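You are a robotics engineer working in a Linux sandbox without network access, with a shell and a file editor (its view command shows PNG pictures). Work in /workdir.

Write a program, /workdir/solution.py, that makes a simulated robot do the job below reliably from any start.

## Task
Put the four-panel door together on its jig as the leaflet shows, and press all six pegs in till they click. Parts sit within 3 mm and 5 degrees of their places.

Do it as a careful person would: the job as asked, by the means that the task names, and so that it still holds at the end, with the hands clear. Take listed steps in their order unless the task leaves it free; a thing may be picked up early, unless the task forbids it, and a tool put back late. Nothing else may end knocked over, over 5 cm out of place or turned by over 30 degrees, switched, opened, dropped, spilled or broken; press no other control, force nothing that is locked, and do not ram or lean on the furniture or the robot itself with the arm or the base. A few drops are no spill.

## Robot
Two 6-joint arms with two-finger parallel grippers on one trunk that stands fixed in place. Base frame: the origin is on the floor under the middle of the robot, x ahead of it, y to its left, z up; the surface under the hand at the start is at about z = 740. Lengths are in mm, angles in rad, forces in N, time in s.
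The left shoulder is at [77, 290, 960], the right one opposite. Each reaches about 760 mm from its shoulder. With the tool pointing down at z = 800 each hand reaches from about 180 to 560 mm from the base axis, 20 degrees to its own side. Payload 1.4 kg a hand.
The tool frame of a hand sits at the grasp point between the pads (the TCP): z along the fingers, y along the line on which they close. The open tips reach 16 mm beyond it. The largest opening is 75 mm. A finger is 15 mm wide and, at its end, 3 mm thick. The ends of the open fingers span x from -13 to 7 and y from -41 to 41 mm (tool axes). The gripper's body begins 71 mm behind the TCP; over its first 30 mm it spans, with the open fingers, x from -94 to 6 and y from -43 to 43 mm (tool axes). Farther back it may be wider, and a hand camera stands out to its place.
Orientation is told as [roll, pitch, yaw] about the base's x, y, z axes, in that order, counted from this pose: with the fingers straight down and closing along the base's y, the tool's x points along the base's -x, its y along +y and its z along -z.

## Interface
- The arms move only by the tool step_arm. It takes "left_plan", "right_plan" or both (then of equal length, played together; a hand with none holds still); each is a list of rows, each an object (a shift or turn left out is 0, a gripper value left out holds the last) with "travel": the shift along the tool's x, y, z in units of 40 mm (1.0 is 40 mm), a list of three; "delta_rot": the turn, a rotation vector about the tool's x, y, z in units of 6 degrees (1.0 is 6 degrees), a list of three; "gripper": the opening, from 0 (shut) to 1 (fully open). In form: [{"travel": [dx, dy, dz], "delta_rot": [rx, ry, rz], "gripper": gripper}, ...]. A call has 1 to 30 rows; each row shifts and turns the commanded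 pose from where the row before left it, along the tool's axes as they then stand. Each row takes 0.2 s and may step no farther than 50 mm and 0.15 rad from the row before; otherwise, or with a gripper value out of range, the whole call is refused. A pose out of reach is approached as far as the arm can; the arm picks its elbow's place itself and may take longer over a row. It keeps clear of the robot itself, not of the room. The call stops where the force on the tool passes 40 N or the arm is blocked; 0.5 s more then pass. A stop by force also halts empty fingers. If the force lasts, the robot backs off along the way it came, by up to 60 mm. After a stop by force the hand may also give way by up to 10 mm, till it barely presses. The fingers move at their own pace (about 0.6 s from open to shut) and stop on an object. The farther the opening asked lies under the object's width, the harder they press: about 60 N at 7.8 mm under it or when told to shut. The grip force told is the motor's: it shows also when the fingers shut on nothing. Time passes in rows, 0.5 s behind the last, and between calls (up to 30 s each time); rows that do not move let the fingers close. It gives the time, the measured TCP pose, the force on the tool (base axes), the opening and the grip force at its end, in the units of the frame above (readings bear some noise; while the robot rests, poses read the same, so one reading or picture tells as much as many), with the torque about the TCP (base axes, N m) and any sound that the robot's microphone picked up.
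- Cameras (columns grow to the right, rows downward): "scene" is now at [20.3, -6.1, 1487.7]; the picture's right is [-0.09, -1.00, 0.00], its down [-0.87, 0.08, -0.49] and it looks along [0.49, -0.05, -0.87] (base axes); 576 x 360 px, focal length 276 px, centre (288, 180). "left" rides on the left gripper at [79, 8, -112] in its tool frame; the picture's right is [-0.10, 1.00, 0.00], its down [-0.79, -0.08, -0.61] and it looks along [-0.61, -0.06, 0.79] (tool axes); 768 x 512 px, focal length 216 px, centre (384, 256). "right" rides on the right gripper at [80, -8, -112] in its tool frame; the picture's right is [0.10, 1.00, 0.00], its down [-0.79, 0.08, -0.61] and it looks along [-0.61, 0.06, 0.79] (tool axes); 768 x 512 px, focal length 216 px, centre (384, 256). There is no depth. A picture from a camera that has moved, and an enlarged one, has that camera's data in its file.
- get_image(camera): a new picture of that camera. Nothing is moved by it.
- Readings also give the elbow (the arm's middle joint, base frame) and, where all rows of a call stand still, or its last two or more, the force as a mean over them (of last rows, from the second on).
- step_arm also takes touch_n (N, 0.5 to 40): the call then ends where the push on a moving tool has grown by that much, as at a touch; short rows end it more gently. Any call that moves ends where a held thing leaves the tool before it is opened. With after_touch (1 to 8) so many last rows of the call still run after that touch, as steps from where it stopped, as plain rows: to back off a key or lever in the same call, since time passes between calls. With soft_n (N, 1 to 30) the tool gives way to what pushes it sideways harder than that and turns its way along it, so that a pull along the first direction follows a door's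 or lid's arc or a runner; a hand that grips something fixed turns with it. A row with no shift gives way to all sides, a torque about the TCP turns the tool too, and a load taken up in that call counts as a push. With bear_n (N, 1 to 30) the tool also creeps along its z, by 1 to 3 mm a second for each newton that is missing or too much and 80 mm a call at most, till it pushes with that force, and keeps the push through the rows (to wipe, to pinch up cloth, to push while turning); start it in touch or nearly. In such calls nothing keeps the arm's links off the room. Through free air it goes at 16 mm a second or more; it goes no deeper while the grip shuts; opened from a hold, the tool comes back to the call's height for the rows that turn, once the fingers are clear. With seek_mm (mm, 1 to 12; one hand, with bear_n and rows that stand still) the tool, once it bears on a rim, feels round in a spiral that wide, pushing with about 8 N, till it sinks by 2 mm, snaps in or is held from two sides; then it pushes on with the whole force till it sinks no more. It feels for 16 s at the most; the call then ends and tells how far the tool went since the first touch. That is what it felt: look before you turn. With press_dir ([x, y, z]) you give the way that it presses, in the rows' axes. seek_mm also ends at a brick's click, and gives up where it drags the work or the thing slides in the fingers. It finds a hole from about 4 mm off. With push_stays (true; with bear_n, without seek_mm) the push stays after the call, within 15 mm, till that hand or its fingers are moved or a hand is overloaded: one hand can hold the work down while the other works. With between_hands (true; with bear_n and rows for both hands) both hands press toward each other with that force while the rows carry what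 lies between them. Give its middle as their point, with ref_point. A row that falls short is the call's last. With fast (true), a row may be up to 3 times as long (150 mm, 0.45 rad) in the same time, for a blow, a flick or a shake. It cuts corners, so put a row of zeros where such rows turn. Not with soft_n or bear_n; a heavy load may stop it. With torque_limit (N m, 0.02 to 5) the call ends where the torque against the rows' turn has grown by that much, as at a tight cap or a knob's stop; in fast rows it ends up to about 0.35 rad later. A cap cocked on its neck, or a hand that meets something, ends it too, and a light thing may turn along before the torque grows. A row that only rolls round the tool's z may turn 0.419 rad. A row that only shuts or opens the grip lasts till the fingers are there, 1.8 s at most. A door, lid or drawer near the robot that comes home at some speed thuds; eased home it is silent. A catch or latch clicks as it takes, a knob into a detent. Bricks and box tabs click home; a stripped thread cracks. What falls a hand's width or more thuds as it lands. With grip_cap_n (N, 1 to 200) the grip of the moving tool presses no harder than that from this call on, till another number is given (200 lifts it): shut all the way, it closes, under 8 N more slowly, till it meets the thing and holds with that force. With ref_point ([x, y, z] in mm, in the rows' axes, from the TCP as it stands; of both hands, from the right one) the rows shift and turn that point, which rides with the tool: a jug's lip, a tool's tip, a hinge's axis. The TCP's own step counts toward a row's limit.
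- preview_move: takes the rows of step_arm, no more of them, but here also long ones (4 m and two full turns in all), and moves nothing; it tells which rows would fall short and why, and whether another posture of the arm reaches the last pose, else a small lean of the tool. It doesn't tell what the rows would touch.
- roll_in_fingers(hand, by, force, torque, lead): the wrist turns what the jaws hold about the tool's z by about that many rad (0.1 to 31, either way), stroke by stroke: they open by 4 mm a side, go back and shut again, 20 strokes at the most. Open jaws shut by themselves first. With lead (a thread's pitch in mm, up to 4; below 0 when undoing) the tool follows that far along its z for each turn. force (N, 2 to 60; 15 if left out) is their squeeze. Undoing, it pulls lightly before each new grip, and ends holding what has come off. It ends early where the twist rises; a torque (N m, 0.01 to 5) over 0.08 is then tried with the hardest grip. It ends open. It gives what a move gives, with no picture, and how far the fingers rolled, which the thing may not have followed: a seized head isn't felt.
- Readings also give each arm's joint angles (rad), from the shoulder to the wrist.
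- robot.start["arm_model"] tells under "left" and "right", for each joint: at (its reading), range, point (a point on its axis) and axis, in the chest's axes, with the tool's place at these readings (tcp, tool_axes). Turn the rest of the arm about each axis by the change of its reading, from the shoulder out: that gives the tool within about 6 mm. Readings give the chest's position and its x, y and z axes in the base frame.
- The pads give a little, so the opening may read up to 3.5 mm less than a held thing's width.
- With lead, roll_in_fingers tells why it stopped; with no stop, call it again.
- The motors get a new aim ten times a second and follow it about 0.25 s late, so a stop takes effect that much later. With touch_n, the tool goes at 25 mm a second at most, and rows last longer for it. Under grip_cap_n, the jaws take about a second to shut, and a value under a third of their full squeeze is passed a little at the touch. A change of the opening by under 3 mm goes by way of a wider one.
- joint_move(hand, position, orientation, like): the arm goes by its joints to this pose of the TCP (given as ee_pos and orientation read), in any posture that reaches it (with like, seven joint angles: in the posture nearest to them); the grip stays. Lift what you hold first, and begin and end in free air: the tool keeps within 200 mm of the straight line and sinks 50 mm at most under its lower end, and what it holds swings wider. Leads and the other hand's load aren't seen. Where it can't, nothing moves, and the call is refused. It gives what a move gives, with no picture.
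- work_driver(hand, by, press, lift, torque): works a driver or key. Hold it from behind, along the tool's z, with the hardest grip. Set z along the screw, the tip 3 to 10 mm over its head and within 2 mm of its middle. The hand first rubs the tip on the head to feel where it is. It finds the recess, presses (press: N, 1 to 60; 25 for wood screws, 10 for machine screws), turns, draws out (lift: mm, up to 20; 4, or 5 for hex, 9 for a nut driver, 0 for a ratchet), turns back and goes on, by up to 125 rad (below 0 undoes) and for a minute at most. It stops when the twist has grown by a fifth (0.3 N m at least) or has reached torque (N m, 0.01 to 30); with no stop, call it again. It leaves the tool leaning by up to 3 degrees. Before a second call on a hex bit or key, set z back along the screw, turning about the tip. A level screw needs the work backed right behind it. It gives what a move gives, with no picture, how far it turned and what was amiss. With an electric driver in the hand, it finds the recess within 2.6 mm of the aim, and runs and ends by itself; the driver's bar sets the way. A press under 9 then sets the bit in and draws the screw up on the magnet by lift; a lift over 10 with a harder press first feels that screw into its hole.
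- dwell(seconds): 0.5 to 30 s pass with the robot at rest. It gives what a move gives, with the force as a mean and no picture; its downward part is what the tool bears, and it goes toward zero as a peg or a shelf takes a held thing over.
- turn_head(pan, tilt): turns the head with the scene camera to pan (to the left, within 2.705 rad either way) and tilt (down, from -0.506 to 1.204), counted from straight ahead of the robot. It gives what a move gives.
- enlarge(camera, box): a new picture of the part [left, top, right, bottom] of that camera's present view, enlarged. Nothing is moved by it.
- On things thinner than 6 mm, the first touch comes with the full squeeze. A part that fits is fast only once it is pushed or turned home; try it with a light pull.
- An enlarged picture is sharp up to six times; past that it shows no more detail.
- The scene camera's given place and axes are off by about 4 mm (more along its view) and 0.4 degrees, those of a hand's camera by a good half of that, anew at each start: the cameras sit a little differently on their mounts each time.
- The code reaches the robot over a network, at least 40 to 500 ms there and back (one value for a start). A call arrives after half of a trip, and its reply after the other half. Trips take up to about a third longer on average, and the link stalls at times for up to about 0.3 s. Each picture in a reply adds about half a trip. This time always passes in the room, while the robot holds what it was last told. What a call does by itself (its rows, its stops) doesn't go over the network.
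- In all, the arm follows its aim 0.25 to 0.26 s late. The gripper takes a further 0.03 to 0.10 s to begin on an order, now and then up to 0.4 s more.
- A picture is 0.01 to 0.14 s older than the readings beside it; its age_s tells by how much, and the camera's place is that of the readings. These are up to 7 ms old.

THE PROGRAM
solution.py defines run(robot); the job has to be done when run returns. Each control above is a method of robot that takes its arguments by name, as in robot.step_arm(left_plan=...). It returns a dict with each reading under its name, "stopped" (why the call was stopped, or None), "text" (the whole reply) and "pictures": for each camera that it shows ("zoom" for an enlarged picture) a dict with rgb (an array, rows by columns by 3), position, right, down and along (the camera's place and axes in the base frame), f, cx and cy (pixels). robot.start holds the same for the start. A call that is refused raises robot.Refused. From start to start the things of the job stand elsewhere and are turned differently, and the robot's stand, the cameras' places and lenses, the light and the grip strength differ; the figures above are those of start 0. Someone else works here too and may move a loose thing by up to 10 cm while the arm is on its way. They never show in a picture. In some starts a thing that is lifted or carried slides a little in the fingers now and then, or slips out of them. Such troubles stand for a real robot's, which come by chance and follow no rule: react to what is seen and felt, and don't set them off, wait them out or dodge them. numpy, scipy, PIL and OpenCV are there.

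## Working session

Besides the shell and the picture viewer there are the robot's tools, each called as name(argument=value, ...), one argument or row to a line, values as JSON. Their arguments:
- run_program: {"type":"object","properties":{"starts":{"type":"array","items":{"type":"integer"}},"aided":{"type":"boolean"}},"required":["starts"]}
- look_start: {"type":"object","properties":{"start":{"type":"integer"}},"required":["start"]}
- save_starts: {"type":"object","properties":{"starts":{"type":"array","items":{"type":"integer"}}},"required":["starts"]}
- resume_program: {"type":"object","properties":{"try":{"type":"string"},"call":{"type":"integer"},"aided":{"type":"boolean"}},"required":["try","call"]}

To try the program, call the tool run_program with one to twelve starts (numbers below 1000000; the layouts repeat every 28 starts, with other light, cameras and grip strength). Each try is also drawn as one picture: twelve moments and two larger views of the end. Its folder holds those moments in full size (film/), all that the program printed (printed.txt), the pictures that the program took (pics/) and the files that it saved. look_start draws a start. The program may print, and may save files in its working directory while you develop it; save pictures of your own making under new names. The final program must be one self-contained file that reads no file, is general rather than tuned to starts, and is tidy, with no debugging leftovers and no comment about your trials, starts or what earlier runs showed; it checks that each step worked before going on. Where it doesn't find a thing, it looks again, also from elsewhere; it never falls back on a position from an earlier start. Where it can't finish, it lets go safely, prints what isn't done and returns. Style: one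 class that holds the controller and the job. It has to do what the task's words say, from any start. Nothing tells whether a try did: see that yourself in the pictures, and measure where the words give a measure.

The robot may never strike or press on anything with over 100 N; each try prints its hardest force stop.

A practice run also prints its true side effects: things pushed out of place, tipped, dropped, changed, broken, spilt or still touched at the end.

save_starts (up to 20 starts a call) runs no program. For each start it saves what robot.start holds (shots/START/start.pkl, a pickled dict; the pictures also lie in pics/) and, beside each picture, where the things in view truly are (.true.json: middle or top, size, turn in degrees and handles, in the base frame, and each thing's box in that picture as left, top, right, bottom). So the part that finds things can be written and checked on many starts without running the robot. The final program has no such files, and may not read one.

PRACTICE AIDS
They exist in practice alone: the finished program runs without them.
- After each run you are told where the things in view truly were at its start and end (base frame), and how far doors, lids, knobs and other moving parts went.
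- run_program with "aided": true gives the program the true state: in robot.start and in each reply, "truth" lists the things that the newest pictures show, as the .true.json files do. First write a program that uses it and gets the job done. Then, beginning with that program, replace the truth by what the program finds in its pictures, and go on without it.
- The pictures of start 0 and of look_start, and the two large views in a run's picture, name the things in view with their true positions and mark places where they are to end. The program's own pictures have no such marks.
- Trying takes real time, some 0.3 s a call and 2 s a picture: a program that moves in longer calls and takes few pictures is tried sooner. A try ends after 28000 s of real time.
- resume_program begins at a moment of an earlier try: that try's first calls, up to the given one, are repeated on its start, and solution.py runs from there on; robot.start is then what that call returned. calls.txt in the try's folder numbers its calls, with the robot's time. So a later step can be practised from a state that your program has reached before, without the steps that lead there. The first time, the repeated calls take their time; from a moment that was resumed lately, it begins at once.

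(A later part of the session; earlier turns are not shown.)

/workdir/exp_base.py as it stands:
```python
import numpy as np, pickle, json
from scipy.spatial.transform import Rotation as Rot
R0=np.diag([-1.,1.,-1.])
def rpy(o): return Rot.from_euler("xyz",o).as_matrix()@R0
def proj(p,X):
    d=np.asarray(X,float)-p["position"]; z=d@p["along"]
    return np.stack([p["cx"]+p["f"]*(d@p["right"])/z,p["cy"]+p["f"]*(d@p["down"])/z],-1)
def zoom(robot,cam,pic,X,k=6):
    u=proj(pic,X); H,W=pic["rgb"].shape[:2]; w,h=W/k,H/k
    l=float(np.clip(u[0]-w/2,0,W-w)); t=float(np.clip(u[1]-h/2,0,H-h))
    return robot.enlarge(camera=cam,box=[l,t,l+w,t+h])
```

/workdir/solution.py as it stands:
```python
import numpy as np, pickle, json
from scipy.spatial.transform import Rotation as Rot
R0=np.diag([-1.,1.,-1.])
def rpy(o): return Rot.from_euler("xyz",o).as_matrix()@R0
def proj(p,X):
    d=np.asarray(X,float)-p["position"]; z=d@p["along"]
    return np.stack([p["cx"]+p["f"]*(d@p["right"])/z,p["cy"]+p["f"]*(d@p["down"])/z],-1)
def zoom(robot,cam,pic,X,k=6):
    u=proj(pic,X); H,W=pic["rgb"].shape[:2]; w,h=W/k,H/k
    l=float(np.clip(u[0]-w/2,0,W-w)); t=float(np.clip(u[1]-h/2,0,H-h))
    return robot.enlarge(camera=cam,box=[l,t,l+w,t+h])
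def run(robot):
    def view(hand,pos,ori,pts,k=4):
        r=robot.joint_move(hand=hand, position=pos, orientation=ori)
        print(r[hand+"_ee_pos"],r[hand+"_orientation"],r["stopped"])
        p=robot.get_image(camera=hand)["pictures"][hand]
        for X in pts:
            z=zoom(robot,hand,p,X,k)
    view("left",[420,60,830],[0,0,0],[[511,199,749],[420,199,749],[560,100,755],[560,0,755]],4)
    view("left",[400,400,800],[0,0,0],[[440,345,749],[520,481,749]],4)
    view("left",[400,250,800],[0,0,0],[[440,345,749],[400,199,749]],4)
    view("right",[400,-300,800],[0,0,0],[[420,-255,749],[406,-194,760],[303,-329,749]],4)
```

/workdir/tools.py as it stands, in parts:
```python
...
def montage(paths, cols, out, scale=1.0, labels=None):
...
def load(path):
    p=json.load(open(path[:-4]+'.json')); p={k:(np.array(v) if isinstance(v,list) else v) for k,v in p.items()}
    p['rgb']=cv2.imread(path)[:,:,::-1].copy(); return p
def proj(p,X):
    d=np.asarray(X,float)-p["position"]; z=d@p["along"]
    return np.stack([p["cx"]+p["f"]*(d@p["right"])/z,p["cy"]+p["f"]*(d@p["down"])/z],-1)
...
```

View /workdir/tmp/m1.png

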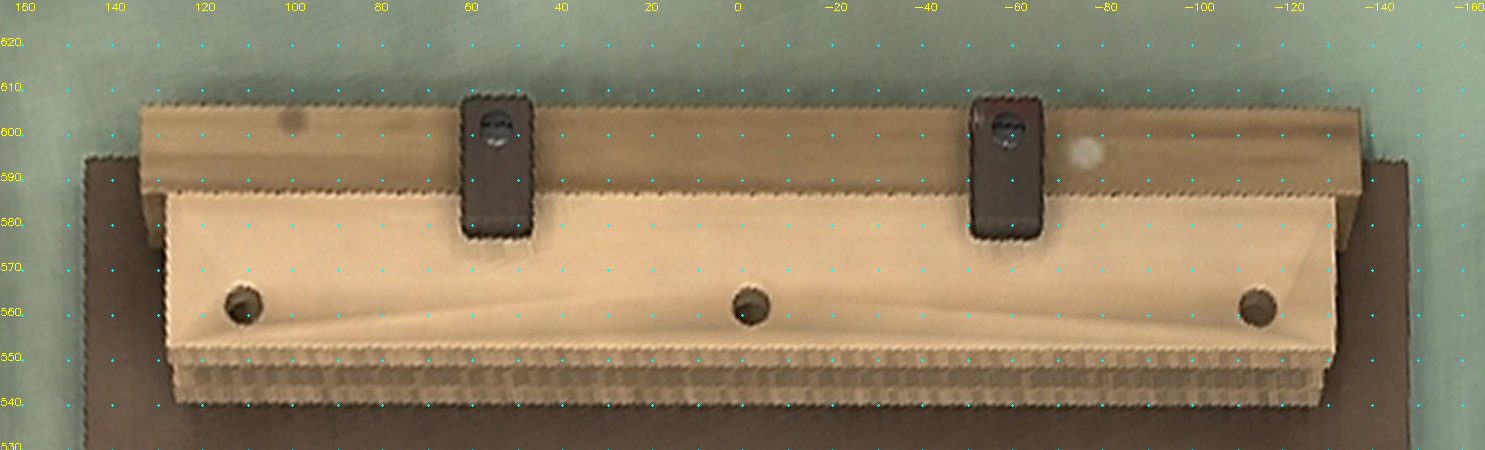

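```bash
cd /workdir; cat exp_base.py > solution.py; cat >> solution.py <<'E'
import time
def run(robot):
    def view(hand,pos,ori,pts,k=4):
        t=time.time()
        r=robot.joint_move(hand=hand, position=pos, orientation=ori)
        print(r[hand+"_ee_pos"],r[hand+"_orientation"],r["stopped"],time.time()-t)
        p=robot.get_image(camera=hand)["pictures"][hand]
        print(time.time()-t)
        for X in pts:
            z=zoom(robot,hand,p,X,k)
            print(time.time()-t)
    view("left",[500,70,900],[0,-0.8,0],[])
    view("left",[560,70,825],[0,-0.8,0],[[555,112,757],[555,0,757]],3.5)
    view("left",[400,300,900],[0,-0.8,0],[])
    view("left",[440,335,815],[0,-0.8,0],[[420,348,749],[470,278,749],[382,199,749]],4)
    view("right",[400,-300,900],[0,-0.8,0],[])
    view("right",[430,-260,815],[0,-0.8,-0.45],[[415,-252,749],[406,-194,760]],4)
    view("right",[400,-300,900],[0,-0.8,0],[])
    view("right",[580,-350,815],[0,-0.8,-0.2],[[560,-346,749]],3)
    robot.get_image(camera="scene")
E
```

```text
(no output)
```

run_program(
  starts=[0],
  aided=true,
)

```text
start 0: the program ran to its end; ended at 12 s after 25 calls; force stops 0; side effects: none; picture: runs/006_start0/film.png
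truly, at the start (base frame, mm): end rail middle [548.0, 275.0, 749.0], turned -92.0 degrees; lock rail middle [536.0, 481.0, 749.0], turned 36.0 degrees; end rail middle [492.0, 341.0, 749.0], turned -97.0 degrees; short muntin middle [692.0, -32.0, 749.0], turned 122.0 degrees; raised panel middle [233.0, -219.0, 749.0], turned 17.0 degrees; raised panel middle [598.0, -354.0, 749.0], turned -12.0 degrees; short muntin middle [457.0, -273.0, 749.0], turned -28.0 degrees; raised panel middle [303.0, -329.0, 749.0], turned 56.0 degrees; raised panel middle [614.0, -509.0, 749.0], turned 23.0 degrees; loose door stile middle [511.0, 199.0, 749.0], turned 180.0 degrees; walnut peg middle [406.0, -194.0, 761.0], turned -90.0 degrees; walnut peg middle [442.0, -194.0, 761.0], turned -90.0 degrees; walnut peg middle [478.0, -194.0, 761.0], turned -90.0 degrees; walnut peg middle [514.0, -194.0, 761.0], turned -90.0 degrees; door jig middle [497.0, 0.0, 756.0], turned -90.0 degrees
truly, at the end (base frame, mm): end rail middle [548.0, 275.0, 749.0], turned -92.0 degrees; lock rail middle [536.0, 481.0, 749.0], turned 36.0 degrees; end rail middle [492.0, 341.0, 749.0], turned -97.0 degrees; short muntin middle [692.0, -32.0, 749.0], turned 122.0 degrees; raised panel middle [233.0, -219.0, 749.0], turned 17.0 degrees; raised panel middle [598.0, -354.0, 749.0], turned -12.0 degrees; short muntin middle [457.0, -273.0, 749.0], turned -28.0 degrees; raised panel middle [303.0, -329.0, 749.0], turned 56.0 degrees; raised panel middle [614.0, -509.0, 749.0], turned 23.0 degrees; loose door stile middle [511.0, 199.0, 749.0], turned 180.0 degrees; walnut peg middle [514.0, -194.0, 761.0], turned -90.0 degrees; walnut peg middle [550.0, -194.0, 761.0], turned -90.0 degrees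; walnut peg middle [586.0, -194.0, 761.0], turned -90.0 degrees; folding rule middle [730.0, -300.0, 757.0], turned -104.0 degrees; bar clamp middle [845.0, -440.0, 755.0], turned -87.0 degrees; door leaflet middle [761.0, 267.0, 873.0], turned -91.0 degrees
[501.4, 69.2, 909.4] [-0.023, -0.808, 0.019] None 1.8194453716278076
3.532008171081543
[555.4, 72.1, 825.2] [0.014, -0.791, -0.004] None 0.8357300758361816
2.2333338260650635
3.383226156234741
4.339742422103882
[401.3, 300.8, 897.3] [0.005, -0.784, 0.002] None 1.5530171394348145
2.8853325843811035
[440.9, 334.8, 819.5] [0.005, -0.801, 0.0] None 0.7144889831542969
2.1217687129974365
3.138209581375122
4.1915600299835205
5.041558742523193
[400.6, -300.3, 898.8] [-0.002, -0.792, 0.003] None 0.7919118404388428
1.9070558547973633
[426.9, -261.0, 815.8] [0.0, -0.798, -0.445] None 0.7526488304138184
1.9035508632659912
2.8041443824768066
3.854825735092163
[403.2, -299.7, 900.3] [-0.002, -0.805, -0.005] None 1.2744762897491455
2.6347405910491943
[579.0, -346.3, 818.3] [0.003, -0.804, -0.187] None 1.2037901878356934
2.681445360183716
3.8624894618988037
```

```bash
cd /workdir; python3 -c "
from tools import *
d=sorted(glob.glob('runs/*'))[-1]
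p=sorted(glob.glob(d+'/pics/*.png'))[3:]
z=[q for q in p if 'zoom' in q]; n=[q for q in p if 'zoom' not in q]
print(z)
montage(z+[n[-1]],3,'tmp/m2.png',.8)
"
```

```text
['runs/006_start0/pics/005_zoom.png', 'runs/006_start0/pics/006_zoom.png', 'runs/006_start0/pics/012_zoom.png', 'runs/006_start0/pics/013_zoom.png', 'runs/006_start0/pics/014_zoom.png', 'runs/006_start0/pics/019_zoom.png', 'runs/006_start0/pics/020_zoom.png', 'runs/006_start0/pics/026_zoom.png']
```

View /workdir/tmp/m2.png

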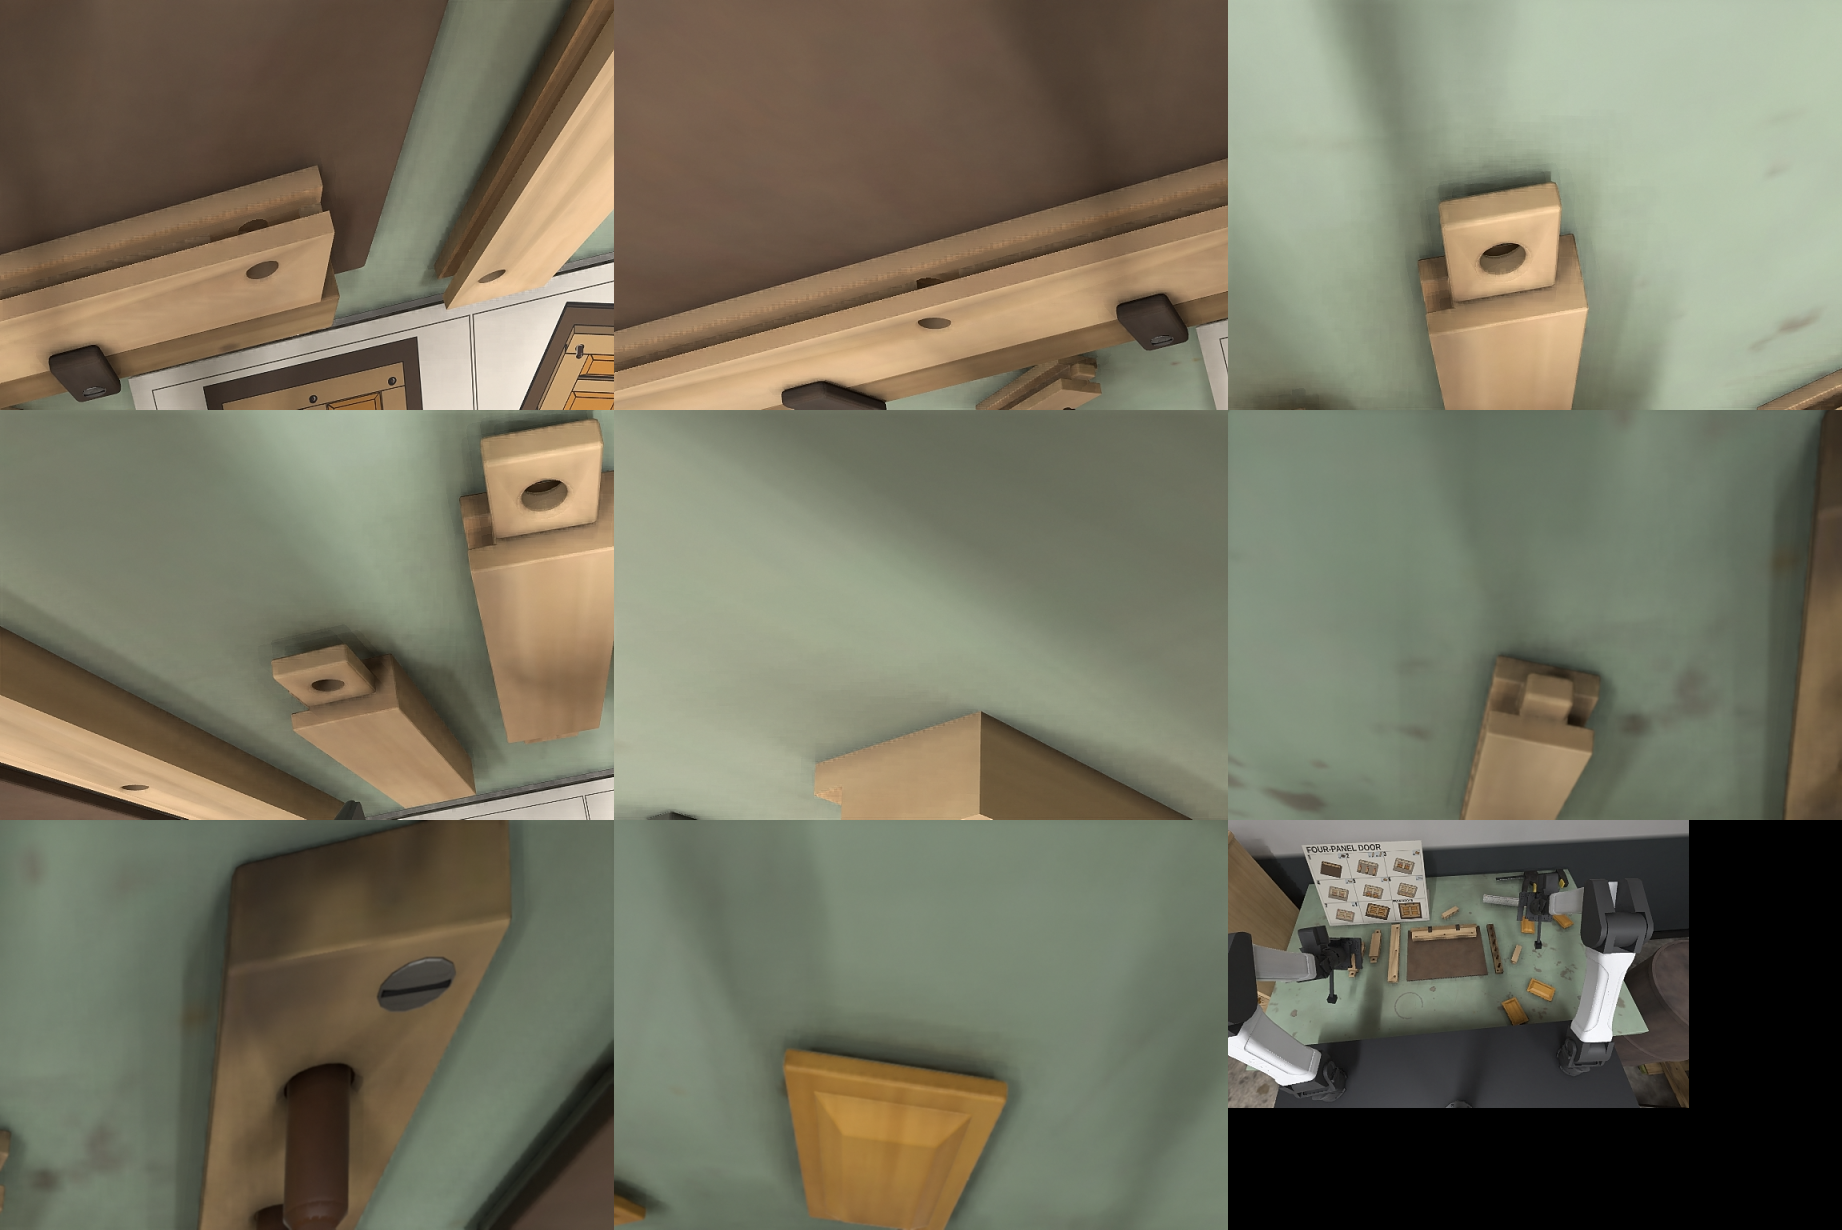

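```bash
cd /workdir; cat exp_base.py > solution.py; cat >> solution.py <<'E'
import time
def run(robot):
    np.set_printoptions(precision=1,suppress=True,linewidth=200)
    r=robot.joint_move(hand="left", position=[480,60,820], orientation=[0,-0.2,0])
    p0=np.array(r["left_ee_pos"]); print(p0, r["left_orientation"])
    def st(rows,**k):
        r=robot.step_arm(left_plan=rows,**k); return r
    def show(r): 
        return f'{np.array(r["left_ee_pos"])-p0}{np.array(r["left_orientation"])*1000-[0,-200,0]}F{np.array(r["left_wrist_force"])}'
    t=time.time()
    for i in range(3): print("still",show(st([{}])))
    for ax in (1,0,2):
        for sg in (1,-1):
            out=[]
            for i in range(10):
                v=[0,0,0]; v[ax]=sg*1/40
                r=st([{"travel":v}]); out.append(np.array(r["left_ee_pos"])-p0)
            print("axis",ax,sg,np.array(out).T, show(r))
    print(time.time()-t, r["time_s"])
    r=robot.dwell(seconds=3); print("dwell",show(r))
    for i in range(3):
        rows=[]
        for a in (6,4,2.5,1.2):
            for v in ([1,1,1],[-1,-1,-1],[-1,-1,-1],[1,1,1]): rows.append({"travel":[a*x/40 for x in v]})
        print("dither",show(st(rows)))
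    for ax in (0,1,2):
        for sg in (1,-1):
            out=[]
            for i in range(6):
                v=[0,0,0]; v[ax]=sg*0.5/6
                r=st([{"delta_rot":v}]); out.append(np.r_[np.array(r["left_ee_pos"])-p0,np.degrees(np.array(r["left_orientation"])-[0,-0.2,0])])
            print("rot",ax,sg,np.array(out).T[[3+ax]], show(r))
    print(r["text"])
E
```

```text
(no output)
```

run_program(
  starts=[0],
)

```text
start 0: the program ran to its end; ended at 95 s after 104 calls; force stops 0; side effects: none; picture: runs/007_start0/film.png
truly, at the start (base frame, mm): end rail middle [548.0, 275.0, 749.0], turned -92.0 degrees; lock rail middle [536.0, 481.0, 749.0], turned 36.0 degrees; end rail middle [492.0, 341.0, 749.0], turned -97.0 degrees; short muntin middle [692.0, -32.0, 749.0], turned 122.0 degrees; raised panel middle [233.0, -219.0, 749.0], turned 17.0 degrees; raised panel middle [598.0, -354.0, 749.0], turned -12.0 degrees; short muntin middle [457.0, -273.0, 749.0], turned -28.0 degrees; raised panel middle [303.0, -329.0, 749.0], turned 56.0 degrees; raised panel middle [614.0, -509.0, 749.0], turned 23.0 degrees; loose door stile middle [511.0, 199.0, 749.0], turned 180.0 degrees; walnut peg middle [406.0, -194.0, 761.0], turned -90.0 degrees; walnut peg middle [442.0, -194.0, 761.0], turned -90.0 degrees; walnut peg middle [478.0, -194.0, 761.0], turned -90.0 degrees; walnut peg middle [514.0, -194.0, 761.0], turned -90.0 degrees; door jig middle [497.0, 0.0, 756.0], turned -90.0 degrees
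truly, at the end (base frame, mm): end rail middle [548.0, 275.0, 749.0], turned -92.0 degrees; lock rail middle [536.0, 481.0, 749.0], turned 36.0 degrees; end rail middle [492.0, 341.0, 749.0], turned -97.0 degrees; short muntin middle [692.0, -32.0, 749.0], turned 122.0 degrees; raised panel middle [233.0, -219.0, 749.0], turned 17.0 degrees; raised panel middle [598.0, -354.0, 749.0], turned -12.0 degrees; short muntin middle [457.0, -273.0, 749.0], turned -28.0 degrees; raised panel middle [303.0, -329.0, 749.0], turned 56.0 degrees; raised panel middle [614.0, -509.0, 749.0], turned 23.0 degrees; loose door stile middle [511.0, 199.0, 749.0], turned 180.0 degrees; walnut peg middle [406.0, -194.0, 761.0], turned -90.0 degrees; walnut peg middle [442.0, -194.0, 761.0], turned -90.0 degrees; walnut peg middle [478.0, -194.0, 761.0], turned -90.0 degrees; walnut peg middle [514.0, -194.0, 761.0], turned -90.0 degrees; door jig middle [497.0, 0.0, 756.0], turned -90.0 degrees; door leaflet middle [761.0, 267.0, 873.0], turned -91.0 degrees
 1.2   1.2  -2.   -2.5  -5.4  -5.4  -7.1  -8.8]
 [  2.    1.6   2.5   2.4   3.6   2.8   3.3   3.3   4.2   4.3]
 [  0.4   0.1  -2.1  -2.   -5.8  -5.8  -9.3  -9.  -10.8 -12.4]] [ -8.8   4.3 -12.4][ 7. 31. -9.]F[ 2.9 -1.3 -0.5]
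axis 0 -1 [[ -9.   -8.9  -7.5  -5.8  -2.7  -1.7   0.9   2.6   2.9   5.4]
 [  4.2   4.3   4.    2.8   2.1   1.1   0.4  -0.5  -0.7  -1.6]
 [-12.6 -12.5 -10.9  -9.1  -6.5  -4.9  -2.6  -0.2   0.5   2.7]] [ 5.4 -1.6  2.7][-16.  -9.  -2.]F[-2.2  0.8  0.5]
axis 2 1 [[ 5.3  5.4  5.3  5.2  5.2  4.6  4.9  5.   5.   4.6]
 [-1.2 -1.2 -1.1 -1.2 -1.2 -0.7 -0.6 -0.5 -0.5 -0.2]
 [ 1.9  2.   1.4  1.   1.  -1.8 -1.7 -2.1 -2.1 -4.7]] [ 4.6 -0.2 -4.7][-10.   1.  -2.]F[-2.1  1.2  0.8]
axis 2 -1 [[ 4.8  4.7  4.6  4.5  4.7  4.5  4.5  4.3  4.4  4.3]
 [ 0.  -0.2 -0.5 -0.6 -0.2 -0.4 -0.5 -0.6 -0.6 -0.1]
 [-4.5 -4.6 -4.4 -4.4 -4.3 -4.3 -4.2 -4.  -4.1 -3.8]] [ 4.3 -0.1 -3.8][-9.  3. -2.]F[ 0.2 -0.5 -0.8]
46.74447965621948 51.1
dwell [ 4.4 -0.1 -3.8][-9.  1. -2.]F[-0.7  0.1  0.7]
dither [ 3.2  0.1 -3. ][-5.  8. -3.]F[-0.1 -0.7  0.6]
dither [ 3.7  0.6 -2.3][-5.  8. -2.]F[-0.1  1.3  0.4]
dither [ 2.2  0.9 -3.6][-3. 11. -3.]F[-0.2  0.1 -1.1]
rot 0 1 [[-0.2 -0.3 -0.5 -1.  -1.5 -2. ]] [  1.    3.7 -10.3][-35.  20.  -2.]F[ 2.3 -0.7 -0.6]
rot 0 -1 [[-1.9 -1.9 -1.7 -1.5 -1.2 -0.9]] [ 5.3  1.5 -1.4][-16.  -4.   2.]F[-0.4  0.8 -0.1]
rot 1 1 [[-0.1  0.2  0.5  1.   1.4  1.8]] [5.8 2.5 2.1][-1. 32.  0.]F[-3.5  1.7  0. ]
rot 1 -1 [[1.5 1.7 2.1 2.2 2.1 1.7]] [  0.1   4.1 -10.1][ 4. 29. -5.]F[ 1.9 -1.5 -1.1]
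rot 2 1 [[-0.3 -0.6 -1.  -1.4 -1.8 -2.6]] [-0.3  4.2 -9.9][ 10.  27. -45.]F[ 1.  -0.6 -0.3]
rot 2 -1 [[-2.5 -2.2 -2.1 -1.5 -0.8 -0.8]] [ -0.1   3.7 -10.2][  7.  22. -14.]F[ 2.5 -1.2  0.3]
time_s: 94.9
left_ee_pos: [475.8, 62.1, 812.1]
left_orientation: [0.007, -0.178, -0.014]
left_wrist_force: [2.5, -1.2, 0.3]
left_moment: [0.01, 0.02, -0.03]
left_gripper_width: 75.0
left_grip_force: 0.1
left_joint angles: [0.508, 0.949, 0.0, 1.087, 0.949, 1.662, 0.487]
left_elbow: [264.7, 185.9, 1114.4]
right_ee_pos: [251.5, -473.6, 958.2]
right_orientation: [0.009, 0.016, -0.002]
right_wrist_force: [-0.1, 0.3, 0.6]
right_moment: [-0.01, -0.01, 0.01]
right_gripper_width: 74.9
right_grip_force: 0.1
right_joint angles: [-0.634, 0.098, 0.0, 1.813, 1.25, 1.573, -0.632]
right_elbow: [95.5, -327.3, 1223.4]
left joints allow a turn about the tool's z of: [2.618, -1.571]
chest position: [0.2, 0.0, 959.9]
chest axes: [[1.0, 0.0, 0.0], [0.0, 1.0, 0.0], [0.0, 0.0, 1.0]]
head pan, tilt: [-0.093, 1.059]
```

```bash
cd /workdir; head -18 runs/007_start0/printed.txt; head -20 runs/007_start0/calls.txt | tr '\n' ';'
```

```text
[475.9  58.4 822.3] [-0.009, -0.189, 0.008]
still [0.9 0.1 0.8][-9.  8.  3.]F[-0.8  0.  -0.8]
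still [1.  0.1 0.8][-9.  8.  3.]F[-1.1  0.9  0.5]
still [1.  0.1 0.8][-9.  8.  3.]F[-2.3  0.8 -0.3]
axis 1 1 [[ 1.2  1.5  2.1  1.7  1.9  2.3  2.7  1.2  1.5  1.5]
 [ 0.3  1.1  1.3  2.9  3.3  3.8  4.7  7.   8.3 10. ]
 [ 0.8  0.8  0.9 -0.4 -0.3 -0.3 -0.4 -3.2 -3.9 -4.6]] [ 1.5 10.  -4.6][ 0. 18.  2.]F[ 2.1 -1.4  0.4]
axis 1 -1 [[ 1.1  1.2  0.6  0.4  1.3  1.3  1.   4.2  4.   3.9]
 [ 9.9 10.   8.9  8.6  7.4  7.2  6.9  4.2  3.7  2.1]
 [-5.4 -5.3 -5.1 -5.1 -4.2 -3.9 -4.1 -0.3 -0.3  0.2]] [3.9 2.1 0.2][-8.  1. -5.]F[-1.7  0.6 -0.5]
axis 0 1 [[  4.    3.8   1.2   1.2  -2.   -2.5  -5.4  -5.4  -7.1  -8.8]
 [  2.    1.6   2.5   2.4   3.6   2.8   3.3   3.3   4.2   4.3]
 [  0.4   0.1  -2.1  -2.   -5.8  -5.8  -9.3  -9.  -10.8 -12.4]] [ -8.8   4.3 -12.4][ 7. 31. -9.]F[ 2.9 -1.3 -0.5]
axis 0 -1 [[ -9.   -8.9  -7.5  -5.8  -2.7  -1.7   0.9   2.6   2.9   5.4]
 [  4.2   4.3   4.    2.8   2.1   1.1   0.4  -0.5  -0.7  -1.6]
 [-12.6 -12.5 -10.9  -9.1  -6.5  -4.9  -2.6  -0.2   0.5   2.7]] [ 5.4 -1.6  2.7][-16.  -9.  -2.]F[-2.2  0.8  0.5]
axis 2 1 [[ 5.3  5.4  5.3  5.2  5.2  4.6  4.9  5.   5.   4.6]
 [-1.2 -1.2 -1.1 -1.2 -1.2 -0.7 -0.6 -0.5 -0.5 -0.2]
1 1.3 s joint_move;2 2.0 s step_arm;3 2.8 s step_arm;4 3.6 s step_arm;5 4.5 s step_arm;6 5.2 s step_arm;7 6.0 s step_arm;8 6.8 s step_arm;9 7.6 s step_arm;10 8.4 s step_arm;11 9.2 s step_arm;12 10.0 s step_arm;13 10.8 s step_arm;14 11.5 s step_arm;15 12.3 s step_arm;16 13.1 s step_arm;17 13.9 s step_arm;18 14.7 s step_arm;19 15.5 s step_arm;20 16.3 s step_arm;
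```

```bash
cd /workdir
python3 -c "
from tools import *
np.set_printoptions(precision=2,suppress=True,linewidth=200)
def col(p,X):
    u=proj(p,X); x,y=int(u[0]),int(u[1])
    if not(2<x<p['rgb'].shape[1]-2 and 2<y<p['rgb'].shape[0]-2): return np.full(3,np.nan)
    return p['rgb'][y-1:y+2,x-1:x+2].reshape(-1,3).mean(0)
def ft(c): return np.array([np.log(c[...,0]/c[...,1]),np.log(c[...,2]/c[...,1]),np.log(c[...,1])]).T
for i in range(0,28,2):
    p=load(f'shots/{i}/pics/000_scene.png'); T=json.load(open(f'shots/{i}/pics/000_scene.true.json'))['things']
    rgb=p['rgb'].astype(float)+1; f=ft(rgb.reshape(-1,3))
    g=f[(f[:,0]+f[:,1]<-0.16)&(f[:,0]<-0.03)&(f[:,2]>4.2)]; tb=np.median(g,0)
    P=np.median([ft(col(p,np.array(t['centre'])+[0,0,9])) for t in T if 'panel' in t['name']],0)
    W=np.median([ft(col(p,np.array(t['centre'])+[0,0,9])) for t in T if 'rail' in t['name'] or 'munt' in t['name']],0)
    pg=[t for t in T if 'peg' in t['name']]
    B=ft(col(p,np.array(pg[0]['centre'])+[60,120,-12])) if pg else 0
    s=''
    for c in('left','right'):
        q=load(f'shots/{i}/pics/000_{c}.png'); f=ft(q['rgb'].astype(float).reshape(-1,3)+1)
        g=f[(f[:,0]+f[:,1]<-0.16)&(f[:,0]<-0.03)&(f[:,2]>4.2)]; t2=np.median(g,0)
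        s+=f' | {t2} grip{np.median(ft(q[\"rgb\"][440:500,350:420].reshape(-1,3)+1.),0)-t2}'
    print(i,'tab',tb,'P',P-tb,'W',W-tb,'B',B-tb,s)
ims=[]
for i in range(8):
    im=cv2.imread(f'shots/{i}/pics/000_left.png')[212:252,310:460]; ims.append(im)
montage(ims,2,'tmp/m1.png',4)
"
```

```text
0 tab [-0.08 -0.14  4.88] P [ 0.4  -0.61 -0.12] W [ 0.24 -0.13  0.06] B [ 0.27 -0.03 -0.63]  | [-0.06 -0.14  5.09] grip[ 0.09  0.14 -1.01] | [-0.08 -0.14  4.99] grip[ 0.08  0.14 -1.14]
2 tab [-0.08 -0.12  4.73] P [ 0.41 -0.62 -0.06] W [ 0.25 -0.11  0.  ] B [ 0.27 -0.04 -0.68]  | [-0.08 -0.12  4.95] grip[ 0.08  0.16 -0.96] | [-0.08 -0.14  4.98] grip[ 0.1   0.13 -1.25]
4 tab [-0.08 -0.11  4.73] P [ 0.4  -0.53 -0.22] W [ 0.08  0.13 -1.27] B [ 0.27 -0.05 -0.66]  | [-0.05 -0.13  5.04] grip[ 0.09  0.15 -0.96] | [-0.04 -0.14  4.88] grip[ 0.11  0.14 -1.15]
6 tab [-0.09 -0.14  4.79] P [ 0.41 -0.62 -0.05] W [ 0.25 -0.12  0.04] B [ 0.27 -0.06 -0.59]  | [-0.08 -0.13  4.82] grip[ 0.08  0.16 -0.97] | [-0.1  -0.11  4.91] grip[ 0.08  0.14 -1.2 ]
8 tab [-0.07 -0.15  4.83] P [ 0.4  -0.58 -0.19] W [ 0.2  -0.08  0.12] B [ 0.27 -0.06 -0.73]  | [-0.04 -0.17  4.86] grip[ 0.12  0.14 -1.22] | [-0.06 -0.16  4.8 ] grip[ 0.09  0.16 -1.11]
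10 tab [-0.08 -0.15  5.05] P [ 0.37 -0.57 -0.07] W [ 0.23 -0.1   0.08] B [ 0.26 -0.03 -0.6 ]  | [-0.05 -0.16  5.11] grip[ 0.1   0.12 -1.1 ] | [-0.04 -0.17  5.25] grip[ 0.11  0.11 -1.26]
12 tab [-0.07 -0.16  4.79] P [ 0.4  -0.6  -0.19] W [ 0.26 -0.13  0.16] B [ 0.27 -0.04 -0.66]  | [-0.11 -0.11  4.96] grip[ 0.08  0.15 -0.89] | [-0.1  -0.13  4.8 ] grip[ 0.1   0.15 -1.02]
14 tab [-0.05 -0.14  5.12] P [ 0.39 -0.52 -0.25] W [ 0.24 -0.09  0.04] B [ 0.28 -0.04 -0.68]  | [-0.06 -0.13  4.98] grip[ 0.09  0.14 -0.9 ] | [-0.05 -0.15  5.01] grip[ 0.09  0.13 -1.  ]
16 tab [-0.05 -0.16  4.8 ] P [ 0.42 -0.61 -0.15] W [ 0.25 -0.13  0.03] B [ 0.28 -0.05 -0.7 ]  | [-0.09 -0.13  4.73] grip[ 0.09  0.16 -0.97] | [-0.08 -0.13  4.82] grip[ 0.1   0.13 -1.08]
18 tab [-0.07 -0.15  4.8 ] P [ 0.41 -0.62 -0.06] W [ 0.25 -0.08 -0.09] B [ 0.3  -0.07 -0.97]  | [-0.06 -0.15  4.85] grip[ 0.1   0.15 -0.96] | [-0.07 -0.15  4.92] grip[ 0.09  0.15 -1.03]
20 tab [-0.06 -0.19  4.88] P [ 0.28 -0.31 -0.64] W [ 0.22 -0.09  0.13] B [ 0.28 -0.07 -0.55]  | [-0.12 -0.14  4.96] grip[ 0.06  0.16 -1.02] | [-0.05 -0.2   5.08] grip[ 0.09  0.12 -1.1 ]
22 tab [-0.04 -0.2   4.83] P [ 0.42 -0.62 -0.16] W [ 0.18 -0.07  0.06] B [ 0.29 -0.06 -0.71]  | [-0.06 -0.15  4.85] grip[ 0.09  0.15 -0.92] | [-0.06 -0.14  4.93] grip[ 0.1   0.14 -1.15]
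24 tab [-0.09 -0.15  4.64] P [ 0.42 -0.63 -0.1 ] W [ 0.25 -0.12  0.08] B [ 0.28 -0.07 -0.69]  | [-0.06 -0.16  4.78] grip[ 0.1   0.16 -1.02] | [-0.07 -0.14  4.91] grip[ 0.09  0.14 -1.06]
26 tab [-0.08 -0.12  4.88] P [ 0.41 -0.6  -0.07] W [ 0.25 -0.12  0.08] B [ 0.26 -0.05 -0.64]  | [-0.07 -0.14  4.88] grip[ 0.09  0.14 -0.87] | [-0.09 -0.12  4.83] grip[ 0.09  0.14 -0.96]
```

View /workdir/tmp/m1.png

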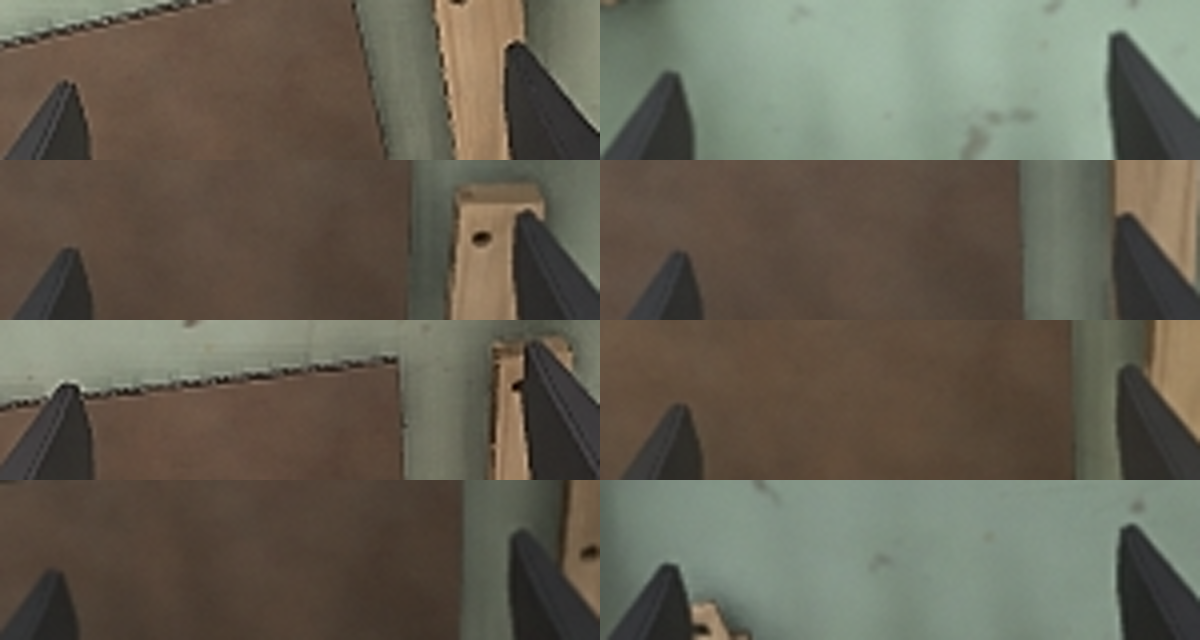

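```bash
cd /workdir; cat exp_base.py > solution.py; cat >> solution.py <<'E'
def run(robot):
    log=[]
    def shot(hand,box=None):
        r=robot.get_image(camera=hand) if box is None else robot.enlarge(camera=hand,box=box)
        log.append({k:v for k,v in r.items() if k not in("pictures","text")}|{"cam":hand,"pic":list(r["pictures"].values())[0]})
    rng=np.random.default_rng(1)
    t=[t for t in robot.start["truth"] if "peg" in t["name"]]
    for hand,sg in (("left",1),("right",-1)):
        robot.joint_move(hand="right" if sg>0 else "left", position=[250,-sg*450,960], orientation=[0,0,0])
        for pos,ori in (([400,60,900],[0,0,0]),([440,60,830],[0,0,0]),([440,110,800],[0,-.3,0]),([480,0,810],[0,-.5,0]),([450,-60,820],[-.2,-.3,-.3]),([400,40,810],[0,0,-1.57]),([430,50,820],[0,0,.8]),([560,100,820],[0,-.5,0]),([440,60,830],[0,0,0]),([330,100,850],[0,0,0])):
            pos=[pos[0],pos[1]*sg,pos[2]]; ori=[ori[0]*sg,ori[1],ori[2]*sg]
            try: r=robot.joint_move(hand=hand, position=pos, orientation=ori)
            except robot.Refused as e: print(pos,ori,e); continue
            shot(hand)
        r=robot.joint_move(hand=hand, position=[260,sg*100,900], orientation=[0,0,0])
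        for g in (1,0.45,0):
            robot.step_arm(**{hand+"_plan":[{"gripper":g}]*4})
            shot(hand,[256,200,512,370])
        robot.step_arm(**{hand+"_plan":[{"gripper":1}]*4})
    for l in log: l["pic"].pop("rgb")
    pickle.dump((robot.start["arm_model"],log),open("log.pkl","wb"))
E
```

```text
(no output)
```

run_program(
  starts=[0,3,6,9],
  aided=true,
)

```text
start 0: the program ran to its end; ended at 44 s after 58 calls; force stops 0; side effects: none; picture: runs/008_start0/film.png
truly, at the start (base frame, mm): end rail middle [548.0, 275.0, 749.0], turned -92.0 degrees; lock rail middle [536.0, 481.0, 749.0], turned 36.0 degrees; end rail middle [492.0, 341.0, 749.0], turned -97.0 degrees; short muntin middle [692.0, -32.0, 749.0], turned 122.0 degrees; raised panel middle [233.0, -219.0, 749.0], turned 17.0 degrees; raised panel middle [598.0, -354.0, 749.0], turned -12.0 degrees; short muntin middle [457.0, -273.0, 749.0], turned -28.0 degrees; raised panel middle [303.0, -329.0, 749.0], turned 56.0 degrees; raised panel middle [614.0, -509.0, 749.0], turned 23.0 degrees; loose door stile middle [511.0, 199.0, 749.0], turned 180.0 degrees; walnut peg middle [406.0, -194.0, 761.0], turned -90.0 degrees; walnut peg middle [442.0, -194.0, 761.0], turned -90.0 degrees; walnut peg middle [478.0, -194.0, 761.0], turned -90.0 degrees; walnut peg middle [514.0, -194.0, 761.0], turned -90.0 degrees; door jig middle [497.0, 0.0, 756.0], turned -90.0 degrees
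truly, at the end (base frame, mm): end rail middle [548.0, 275.0, 749.0], turned -92.0 degrees; lock rail middle [536.0, 481.0, 749.0], turned 36.0 degrees; end rail middle [492.0, 341.0, 749.0], turned -97.0 degrees; short muntin middle [692.0, -32.0, 749.0], turned 122.0 degrees; raised panel middle [233.0, -219.0, 749.0], turned 17.0 degrees; raised panel middle [598.0, -354.0, 749.0], turned -12.0 degrees; short muntin middle [457.0, -273.0, 749.0], turned -28.0 degrees; raised panel middle [303.0, -329.0, 749.0], turned 56.0 degrees; raised panel middle [614.0, -509.0, 749.0], turned 23.0 degrees; loose door stile middle [511.0, 199.0, 749.0], turned 180.0 degrees; walnut peg middle [406.0, -194.0, 761.0], turned -90.0 degrees; walnut peg middle [442.0, -194.0, 761.0], turned -90.0 degrees; walnut peg middle [478.0, -194.0, 761.0], turned -90.0 degrees; walnut peg middle [514.0, -194.0, 761.0], turned -90.0 degrees; walnut peg middle [550.0, -194.0, 761.0], turned -90.0 degrees; walnut peg middle [586.0, -194.0, 761.0], turned -90.0 degrees

start 3: the program ran to its end; ended at 43 s after 58 calls; force stops 0; side effects: none; picture: runs/008_start3/film.png
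truly, at the start (base frame, mm): end rail middle [583.0, 276.0, 749.0], turned -91.0 degrees; lock rail middle [383.0, 416.0, 749.0], turned -96.0 degrees; end rail middle [344.0, 340.0, 749.0], turned 90.0 degrees; short muntin middle [703.0, -68.0, 749.0], turned -67.0 degrees; raised panel middle [297.0, -326.0, 749.0], turned -112.0 degrees; raised panel middle [623.0, -256.0, 749.0], turned 178.0 degrees; short muntin middle [319.0, -160.0, 749.0], turned -107.0 degrees; raised panel middle [524.0, -379.0, 749.0], turned -109.0 degrees; raised panel middle [610.0, -498.0, 749.0], turned -169.0 degrees; loose door stile middle [404.0, 205.0, 749.0], turned 3.0 degrees; walnut peg middle [406.0, -194.0, 761.0], turned -90.0 degrees; walnut peg middle [442.0, -194.0, 761.0], turned -90.0 degrees; walnut peg middle [478.0, -194.0, 761.0], turned -90.0 degrees; walnut peg middle [514.0, -194.0, 761.0], turned -90.0 degrees; walnut peg middle [550.0, -194.0, 761.0], turned -90.0 degrees; door jig middle [497.0, 0.0, 756.0], turned -90.0 degrees
truly, at the end (base frame, mm): end rail middle [583.0, 276.0, 749.0], turned -91.0 degrees; lock rail middle [383.0, 416.0, 749.0], turned -96.0 degrees; end rail middle [344.0, 340.0, 749.0], turned 90.0 degrees; short muntin middle [703.0, -68.0, 749.0], turned -67.0 degrees; raised panel middle [297.0, -326.0, 749.0], turned -112.0 degrees; raised panel middle [623.0, -256.0, 749.0], turned 178.0 degrees; short muntin middle [319.0, -160.0, 749.0], turned -107.0 degrees; raised panel middle [524.0, -379.0, 749.0], turned -109.0 degrees; raised panel middle [610.0, -498.0, 749.0], turned -169.0 degrees; loose door stile middle [404.0, 205.0, 749.0], turned 3.0 degrees; walnut peg middle [406.0, -194.0, 761.0], turned -90.0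 degrees; walnut peg middle [442.0, -194.0, 761.0], turned -90.0 degrees; walnut peg middle [478.0, -194.0, 761.0], turned -90.0 degrees; walnut peg middle [514.0, -194.0, 761.0], turned -90.0 degrees; walnut peg middle [550.0, -194.0, 761.0], turned -90.0 degrees; walnut peg middle [586.0, -194.0, 761.0], turned -90.0 degrees

start 6: the program ran to its end; ended at 50 s after 58 calls; force stops 0; side effects: none; picture: runs/008_start6/film.png
truly, at the start (base frame, mm): end rail middle [505.0, 265.0, 749.0], turned -89.0 degrees; lock rail middle [524.0, 438.0, 749.0], turned -134.0 degrees; end rail middle [476.0, 336.0, 749.0], turned 88.0 degrees; short muntin middle [311.0, -164.0, 749.0], turned 117.0 degrees; raised panel middle [384.0, -324.0, 749.0], turned -21.0 degrees; raised panel middle [501.0, -329.0, 749.0], turned -10.0 degrees; short muntin middle [505.0, -263.0, 749.0], turned -180.0 degrees; raised panel middle [436.0, -475.0, 749.0], turned 48.0 degrees; raised panel middle [562.0, -454.0, 749.0], turned -143.0 degrees; loose door stile middle [432.0, 208.0, 749.0], turned -180.0 degrees; walnut peg middle [406.0, -194.0, 761.0], turned -90.0 degrees; walnut peg middle [442.0, -194.0, 761.0], turned -90.0 degrees; walnut peg middle [478.0, -194.0, 761.0], turned -90.0 degrees; walnut peg middle [514.0, -194.0, 761.0], turned -90.0 degrees; walnut peg middle [550.0, -194.0, 761.0], turned -90.0 degrees; walnut peg middle [586.0, -194.0, 761.0], turned -90.0 degrees
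truly, at the end (base frame, mm): end rail middle [505.0, 265.0, 749.0], turned -89.0 degrees; lock rail middle [524.0, 438.0, 749.0], turned -134.0 degrees; end rail middle [476.0, 336.0, 749.0], turned 88.0 degrees; short muntin middle [311.0, -164.0, 749.0], turned 117.0 degrees; raised panel middle [384.0, -324.0, 749.0], turned -21.0 degrees; raised panel middle [501.0, -329.0, 749.0], turned -10.0 degrees; short muntin middle [505.0, -263.0, 749.0], turned -180.0 degrees; raised panel middle [436.0, -475.0, 749.0], turned 48.0 degrees; raised panel middle [562.0, -454.0, 749.0], turned -143.0 degrees; loose door stile middle [432.0, 208.0, 749.0], turned -180.0 degrees; walnut peg middle [406.0, -194.0, 761.0], turned -90.0 degrees; walnut peg middle [442.0, -194.0, 761.0], turned -90.0 degrees; walnut peg middle [478.0, -194.0, 761.0], turned -90.0 degrees; walnut peg middle [514.0, -194.0, 761.0], turned -90.0 degrees; walnut peg middle [550.0, -194.0, 761.0], turned -90.0 degrees; door jig middle [497.0, 0.0, 756.0], turned -90.0 degrees

start 9: the program ran to its end; ended at 65 s after 58 calls; force stops 0; side effects: none; picture: runs/008_start9/film.png
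truly, at the start (base frame, mm): end rail middle [500.0, 262.0, 749.0], turned -86.0 degrees; lock rail middle [501.0, 425.0, 749.0], turned -84.0 degrees; end rail middle [514.0, 324.0, 749.0], turned -85.0 degrees; short muntin middle [669.0, -36.0, 749.0], turned 44.0 degrees; raised panel middle [593.0, -338.0, 749.0], turned -172.0 degrees; raised panel middle [284.0, -234.0, 749.0], turned 19.0 degrees; short muntin middle [270.0, -15.0, 749.0], turned -56.0 degrees; raised panel middle [421.0, -469.0, 749.0], turned -119.0 degrees; raised panel middle [621.0, -460.0, 749.0], turned 5.0 degrees; loose door stile middle [479.0, 193.0, 749.0], turned 179.0 degrees; walnut peg middle [406.0, -194.0, 761.0], turned -90.0 degrees; walnut peg middle [442.0, -194.0, 761.0], turned -90.0 degrees; walnut peg middle [478.0, -194.0, 761.0], turned -90.0 degrees; walnut peg middle [514.0, -194.0, 761.0], turned -90.0 degrees; walnut peg middle [550.0, -194.0, 761.0], turned -90.0 degrees; walnut peg middle [586.0, -194.0, 761.0], turned -90.0 degrees
truly, at the end (base frame, mm): end rail middle [500.0, 262.0, 749.0], turned -86.0 degrees; lock rail middle [501.0, 425.0, 749.0], turned -84.0 degrees; end rail middle [514.0, 324.0, 749.0], turned -85.0 degrees; short muntin middle [669.0, -36.0, 749.0], turned 44.0 degrees; raised panel middle [593.0, -338.0, 749.0], turned -172.0 degrees; raised panel middle [284.0, -234.0, 749.0], turned 19.0 degrees; short muntin middle [270.0, -15.0, 749.0], turned -56.0 degrees; raised panel middle [421.0, -469.0, 749.0], turned -119.0 degrees; raised panel middle [621.0, -460.0, 749.0], turned 5.0 degrees; loose door stile middle [479.0, 193.0, 749.0], turned 179.0 degrees; walnut peg middle [406.0, -194.0, 761.0], turned -90.0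 degrees; walnut peg middle [442.0, -194.0, 761.0], turned -90.0 degrees; walnut peg middle [478.0, -194.0, 761.0], turned -90.0 degrees; walnut peg middle [514.0, -194.0, 761.0], turned -90.0 degrees; walnut peg middle [550.0, -194.0, 761.0], turned -90.0 degrees; walnut peg middle [586.0, -194.0, 761.0], turned -90.0 degrees
```

```bash
cd /workdir; ls -la --time-style=full-iso runs/*/log.pkl; cat runs/008*/printed.txt; ls runs/008*/pics | tr '\n' ' '
```

```text
-rw-r--r-- 1 agent agent 70675 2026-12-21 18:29:20.549148551 +0000 runs/008_start0/log.pkl
-rw-r--r-- 1 agent agent 70533 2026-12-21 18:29:19.797148525 +0000 runs/008_start3/log.pkl
-rw-r--r-- 1 agent agent 70675 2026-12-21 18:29:23.329148647 +0000 runs/008_start6/log.pkl
-rw-r--r-- 1 agent agent 70677 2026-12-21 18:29:33.630002006 +0000 runs/008_start9/log.pkl
runs/008_start0/pics: 000_left.json 000_left.png 000_right.json 000_right.png 000_scene.json 000_scene.png 003_left.json 003_left.png 005_left.json 005_left.png 007_left.json 007_left.png 010_left.json 010_left.png 012_left.json 012_left.png 014_left.json 014_left.png 016_left.json 016_left.png 019_left.json 019_left.png 021_left.json 021_left.png 023_left.json 023_left.png 026_zoom.json 026_zoom.png 029_zoom.json 029_zoom.png 031_zoom.json 031_zoom.png 036_right.json 036_right.png 038_right.json 038_right.png 041_right.json 041_right.png 043_right.json 043_right.png 045_right.json 045_right.png 047_right.json 047_right.png 050_right.json 050_right.png 052_right.json 052_right.png 054_right.json 054_right.png 056_right.json 056_right.png 060_zoom.json 060_zoom.png 062_zoom.json 062_zoom.png 064_zoom.json 064_zoom.png  runs/008_start3/pics: 000_left.json 000_left.png 000_right.json 000_right.png 000_scene.json 000_scene.png 003_left.json 003_left.png 005_left.json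 005_left.png 007_left.json 007_left.png 010_left.json 010_left.png 012_left.json 012_left.png 014_left.json 014_left.png 016_left.json 016_left.png 019_left.json 019_left.png 021_left.json 021_left.png 023_left.json 023_left.png 026_zoom.json 026_zoom.png 029_zoom.json 029_zoom.png 031_zoom.json 031_zoom.png 036_right.json 036_right.png 038_right.json 038_right.png 040_right.json 040_right.png 042_right.json 042_right.png 045_right.json 045_right.png 047_right.json 047_right.png 049_right.json 049_right.png 051_right.json 051_right.png 054_right.json 054_right.png 056_right.json 056_right.png 059_zoom.json 059_zoom.png 062_zoom.json 062_zoom.png 064_zoom.json 064_zoom.png  runs/008_start6/pics: 000_left.json 000_left.png 000_right.json 000_right.png 000_scene.json 000_scene.png 003_left.json 003_left.png 005_left.json 005_left.png 008_left.json 008_left.png 010_left.json 010_left.png 012_left.json 012_left.png 014_left.json 014_left.png 017_left.json 017_left.png 019_left.json 019_left.png 021_left.json 021_left.png 023_left.json 023_left.png 027_zoom.json 027_zoom.png 029_zoom.json 029_zoom.png 032_zoom.json 032_zoom.png 037_right.json 037_right.png 039_right.json 039_right.png 041_right.json 041_right.png 043_right.json 043_right.png 046_right.json 046_right.png 048_right.json 048_right.png 050_right.json 050_right.png 052_right.json 052_right.png 055_right.json 055_right.png 057_right.json 057_right.png 060_zoom.json 060_zoom.png 063_zoom.json 063_zoom.png 065_zoom.json 065_zoom.png  runs/008_start9/pics: 000_left.json 000_left.png 000_right.json 000_right.png 000_scene.json 000_scene.png 003_left.json 003_left.png 005_left.json 005_left.png 008_left.json 008_left.png 010_left.json 010_left.png 012_left.json 012_left.png 015_left.json 015_left.png 017_left.json 017_left.png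 019_left.json 019_left.png 022_left.json 022_left.png 024_left.json 024_left.png 028_zoom.json 028_zoom.png 030_zoom.json 030_zoom.png 032_zoom.json 032_zoom.png 038_right.json 038_right.png 040_right.json 040_right.png 042_right.json 042_right.png 045_right.json 045_right.png 047_right.json 047_right.png 049_right.json 049_right.png 052_right.json 052_right.png 054_right.json 054_right.png 056_right.json 056_right.png 059_right.json 059_right.png 062_zoom.json 062_zoom.png 065_zoom.json 065_zoom.png 067_zoom.json 067_zoom.png 
```

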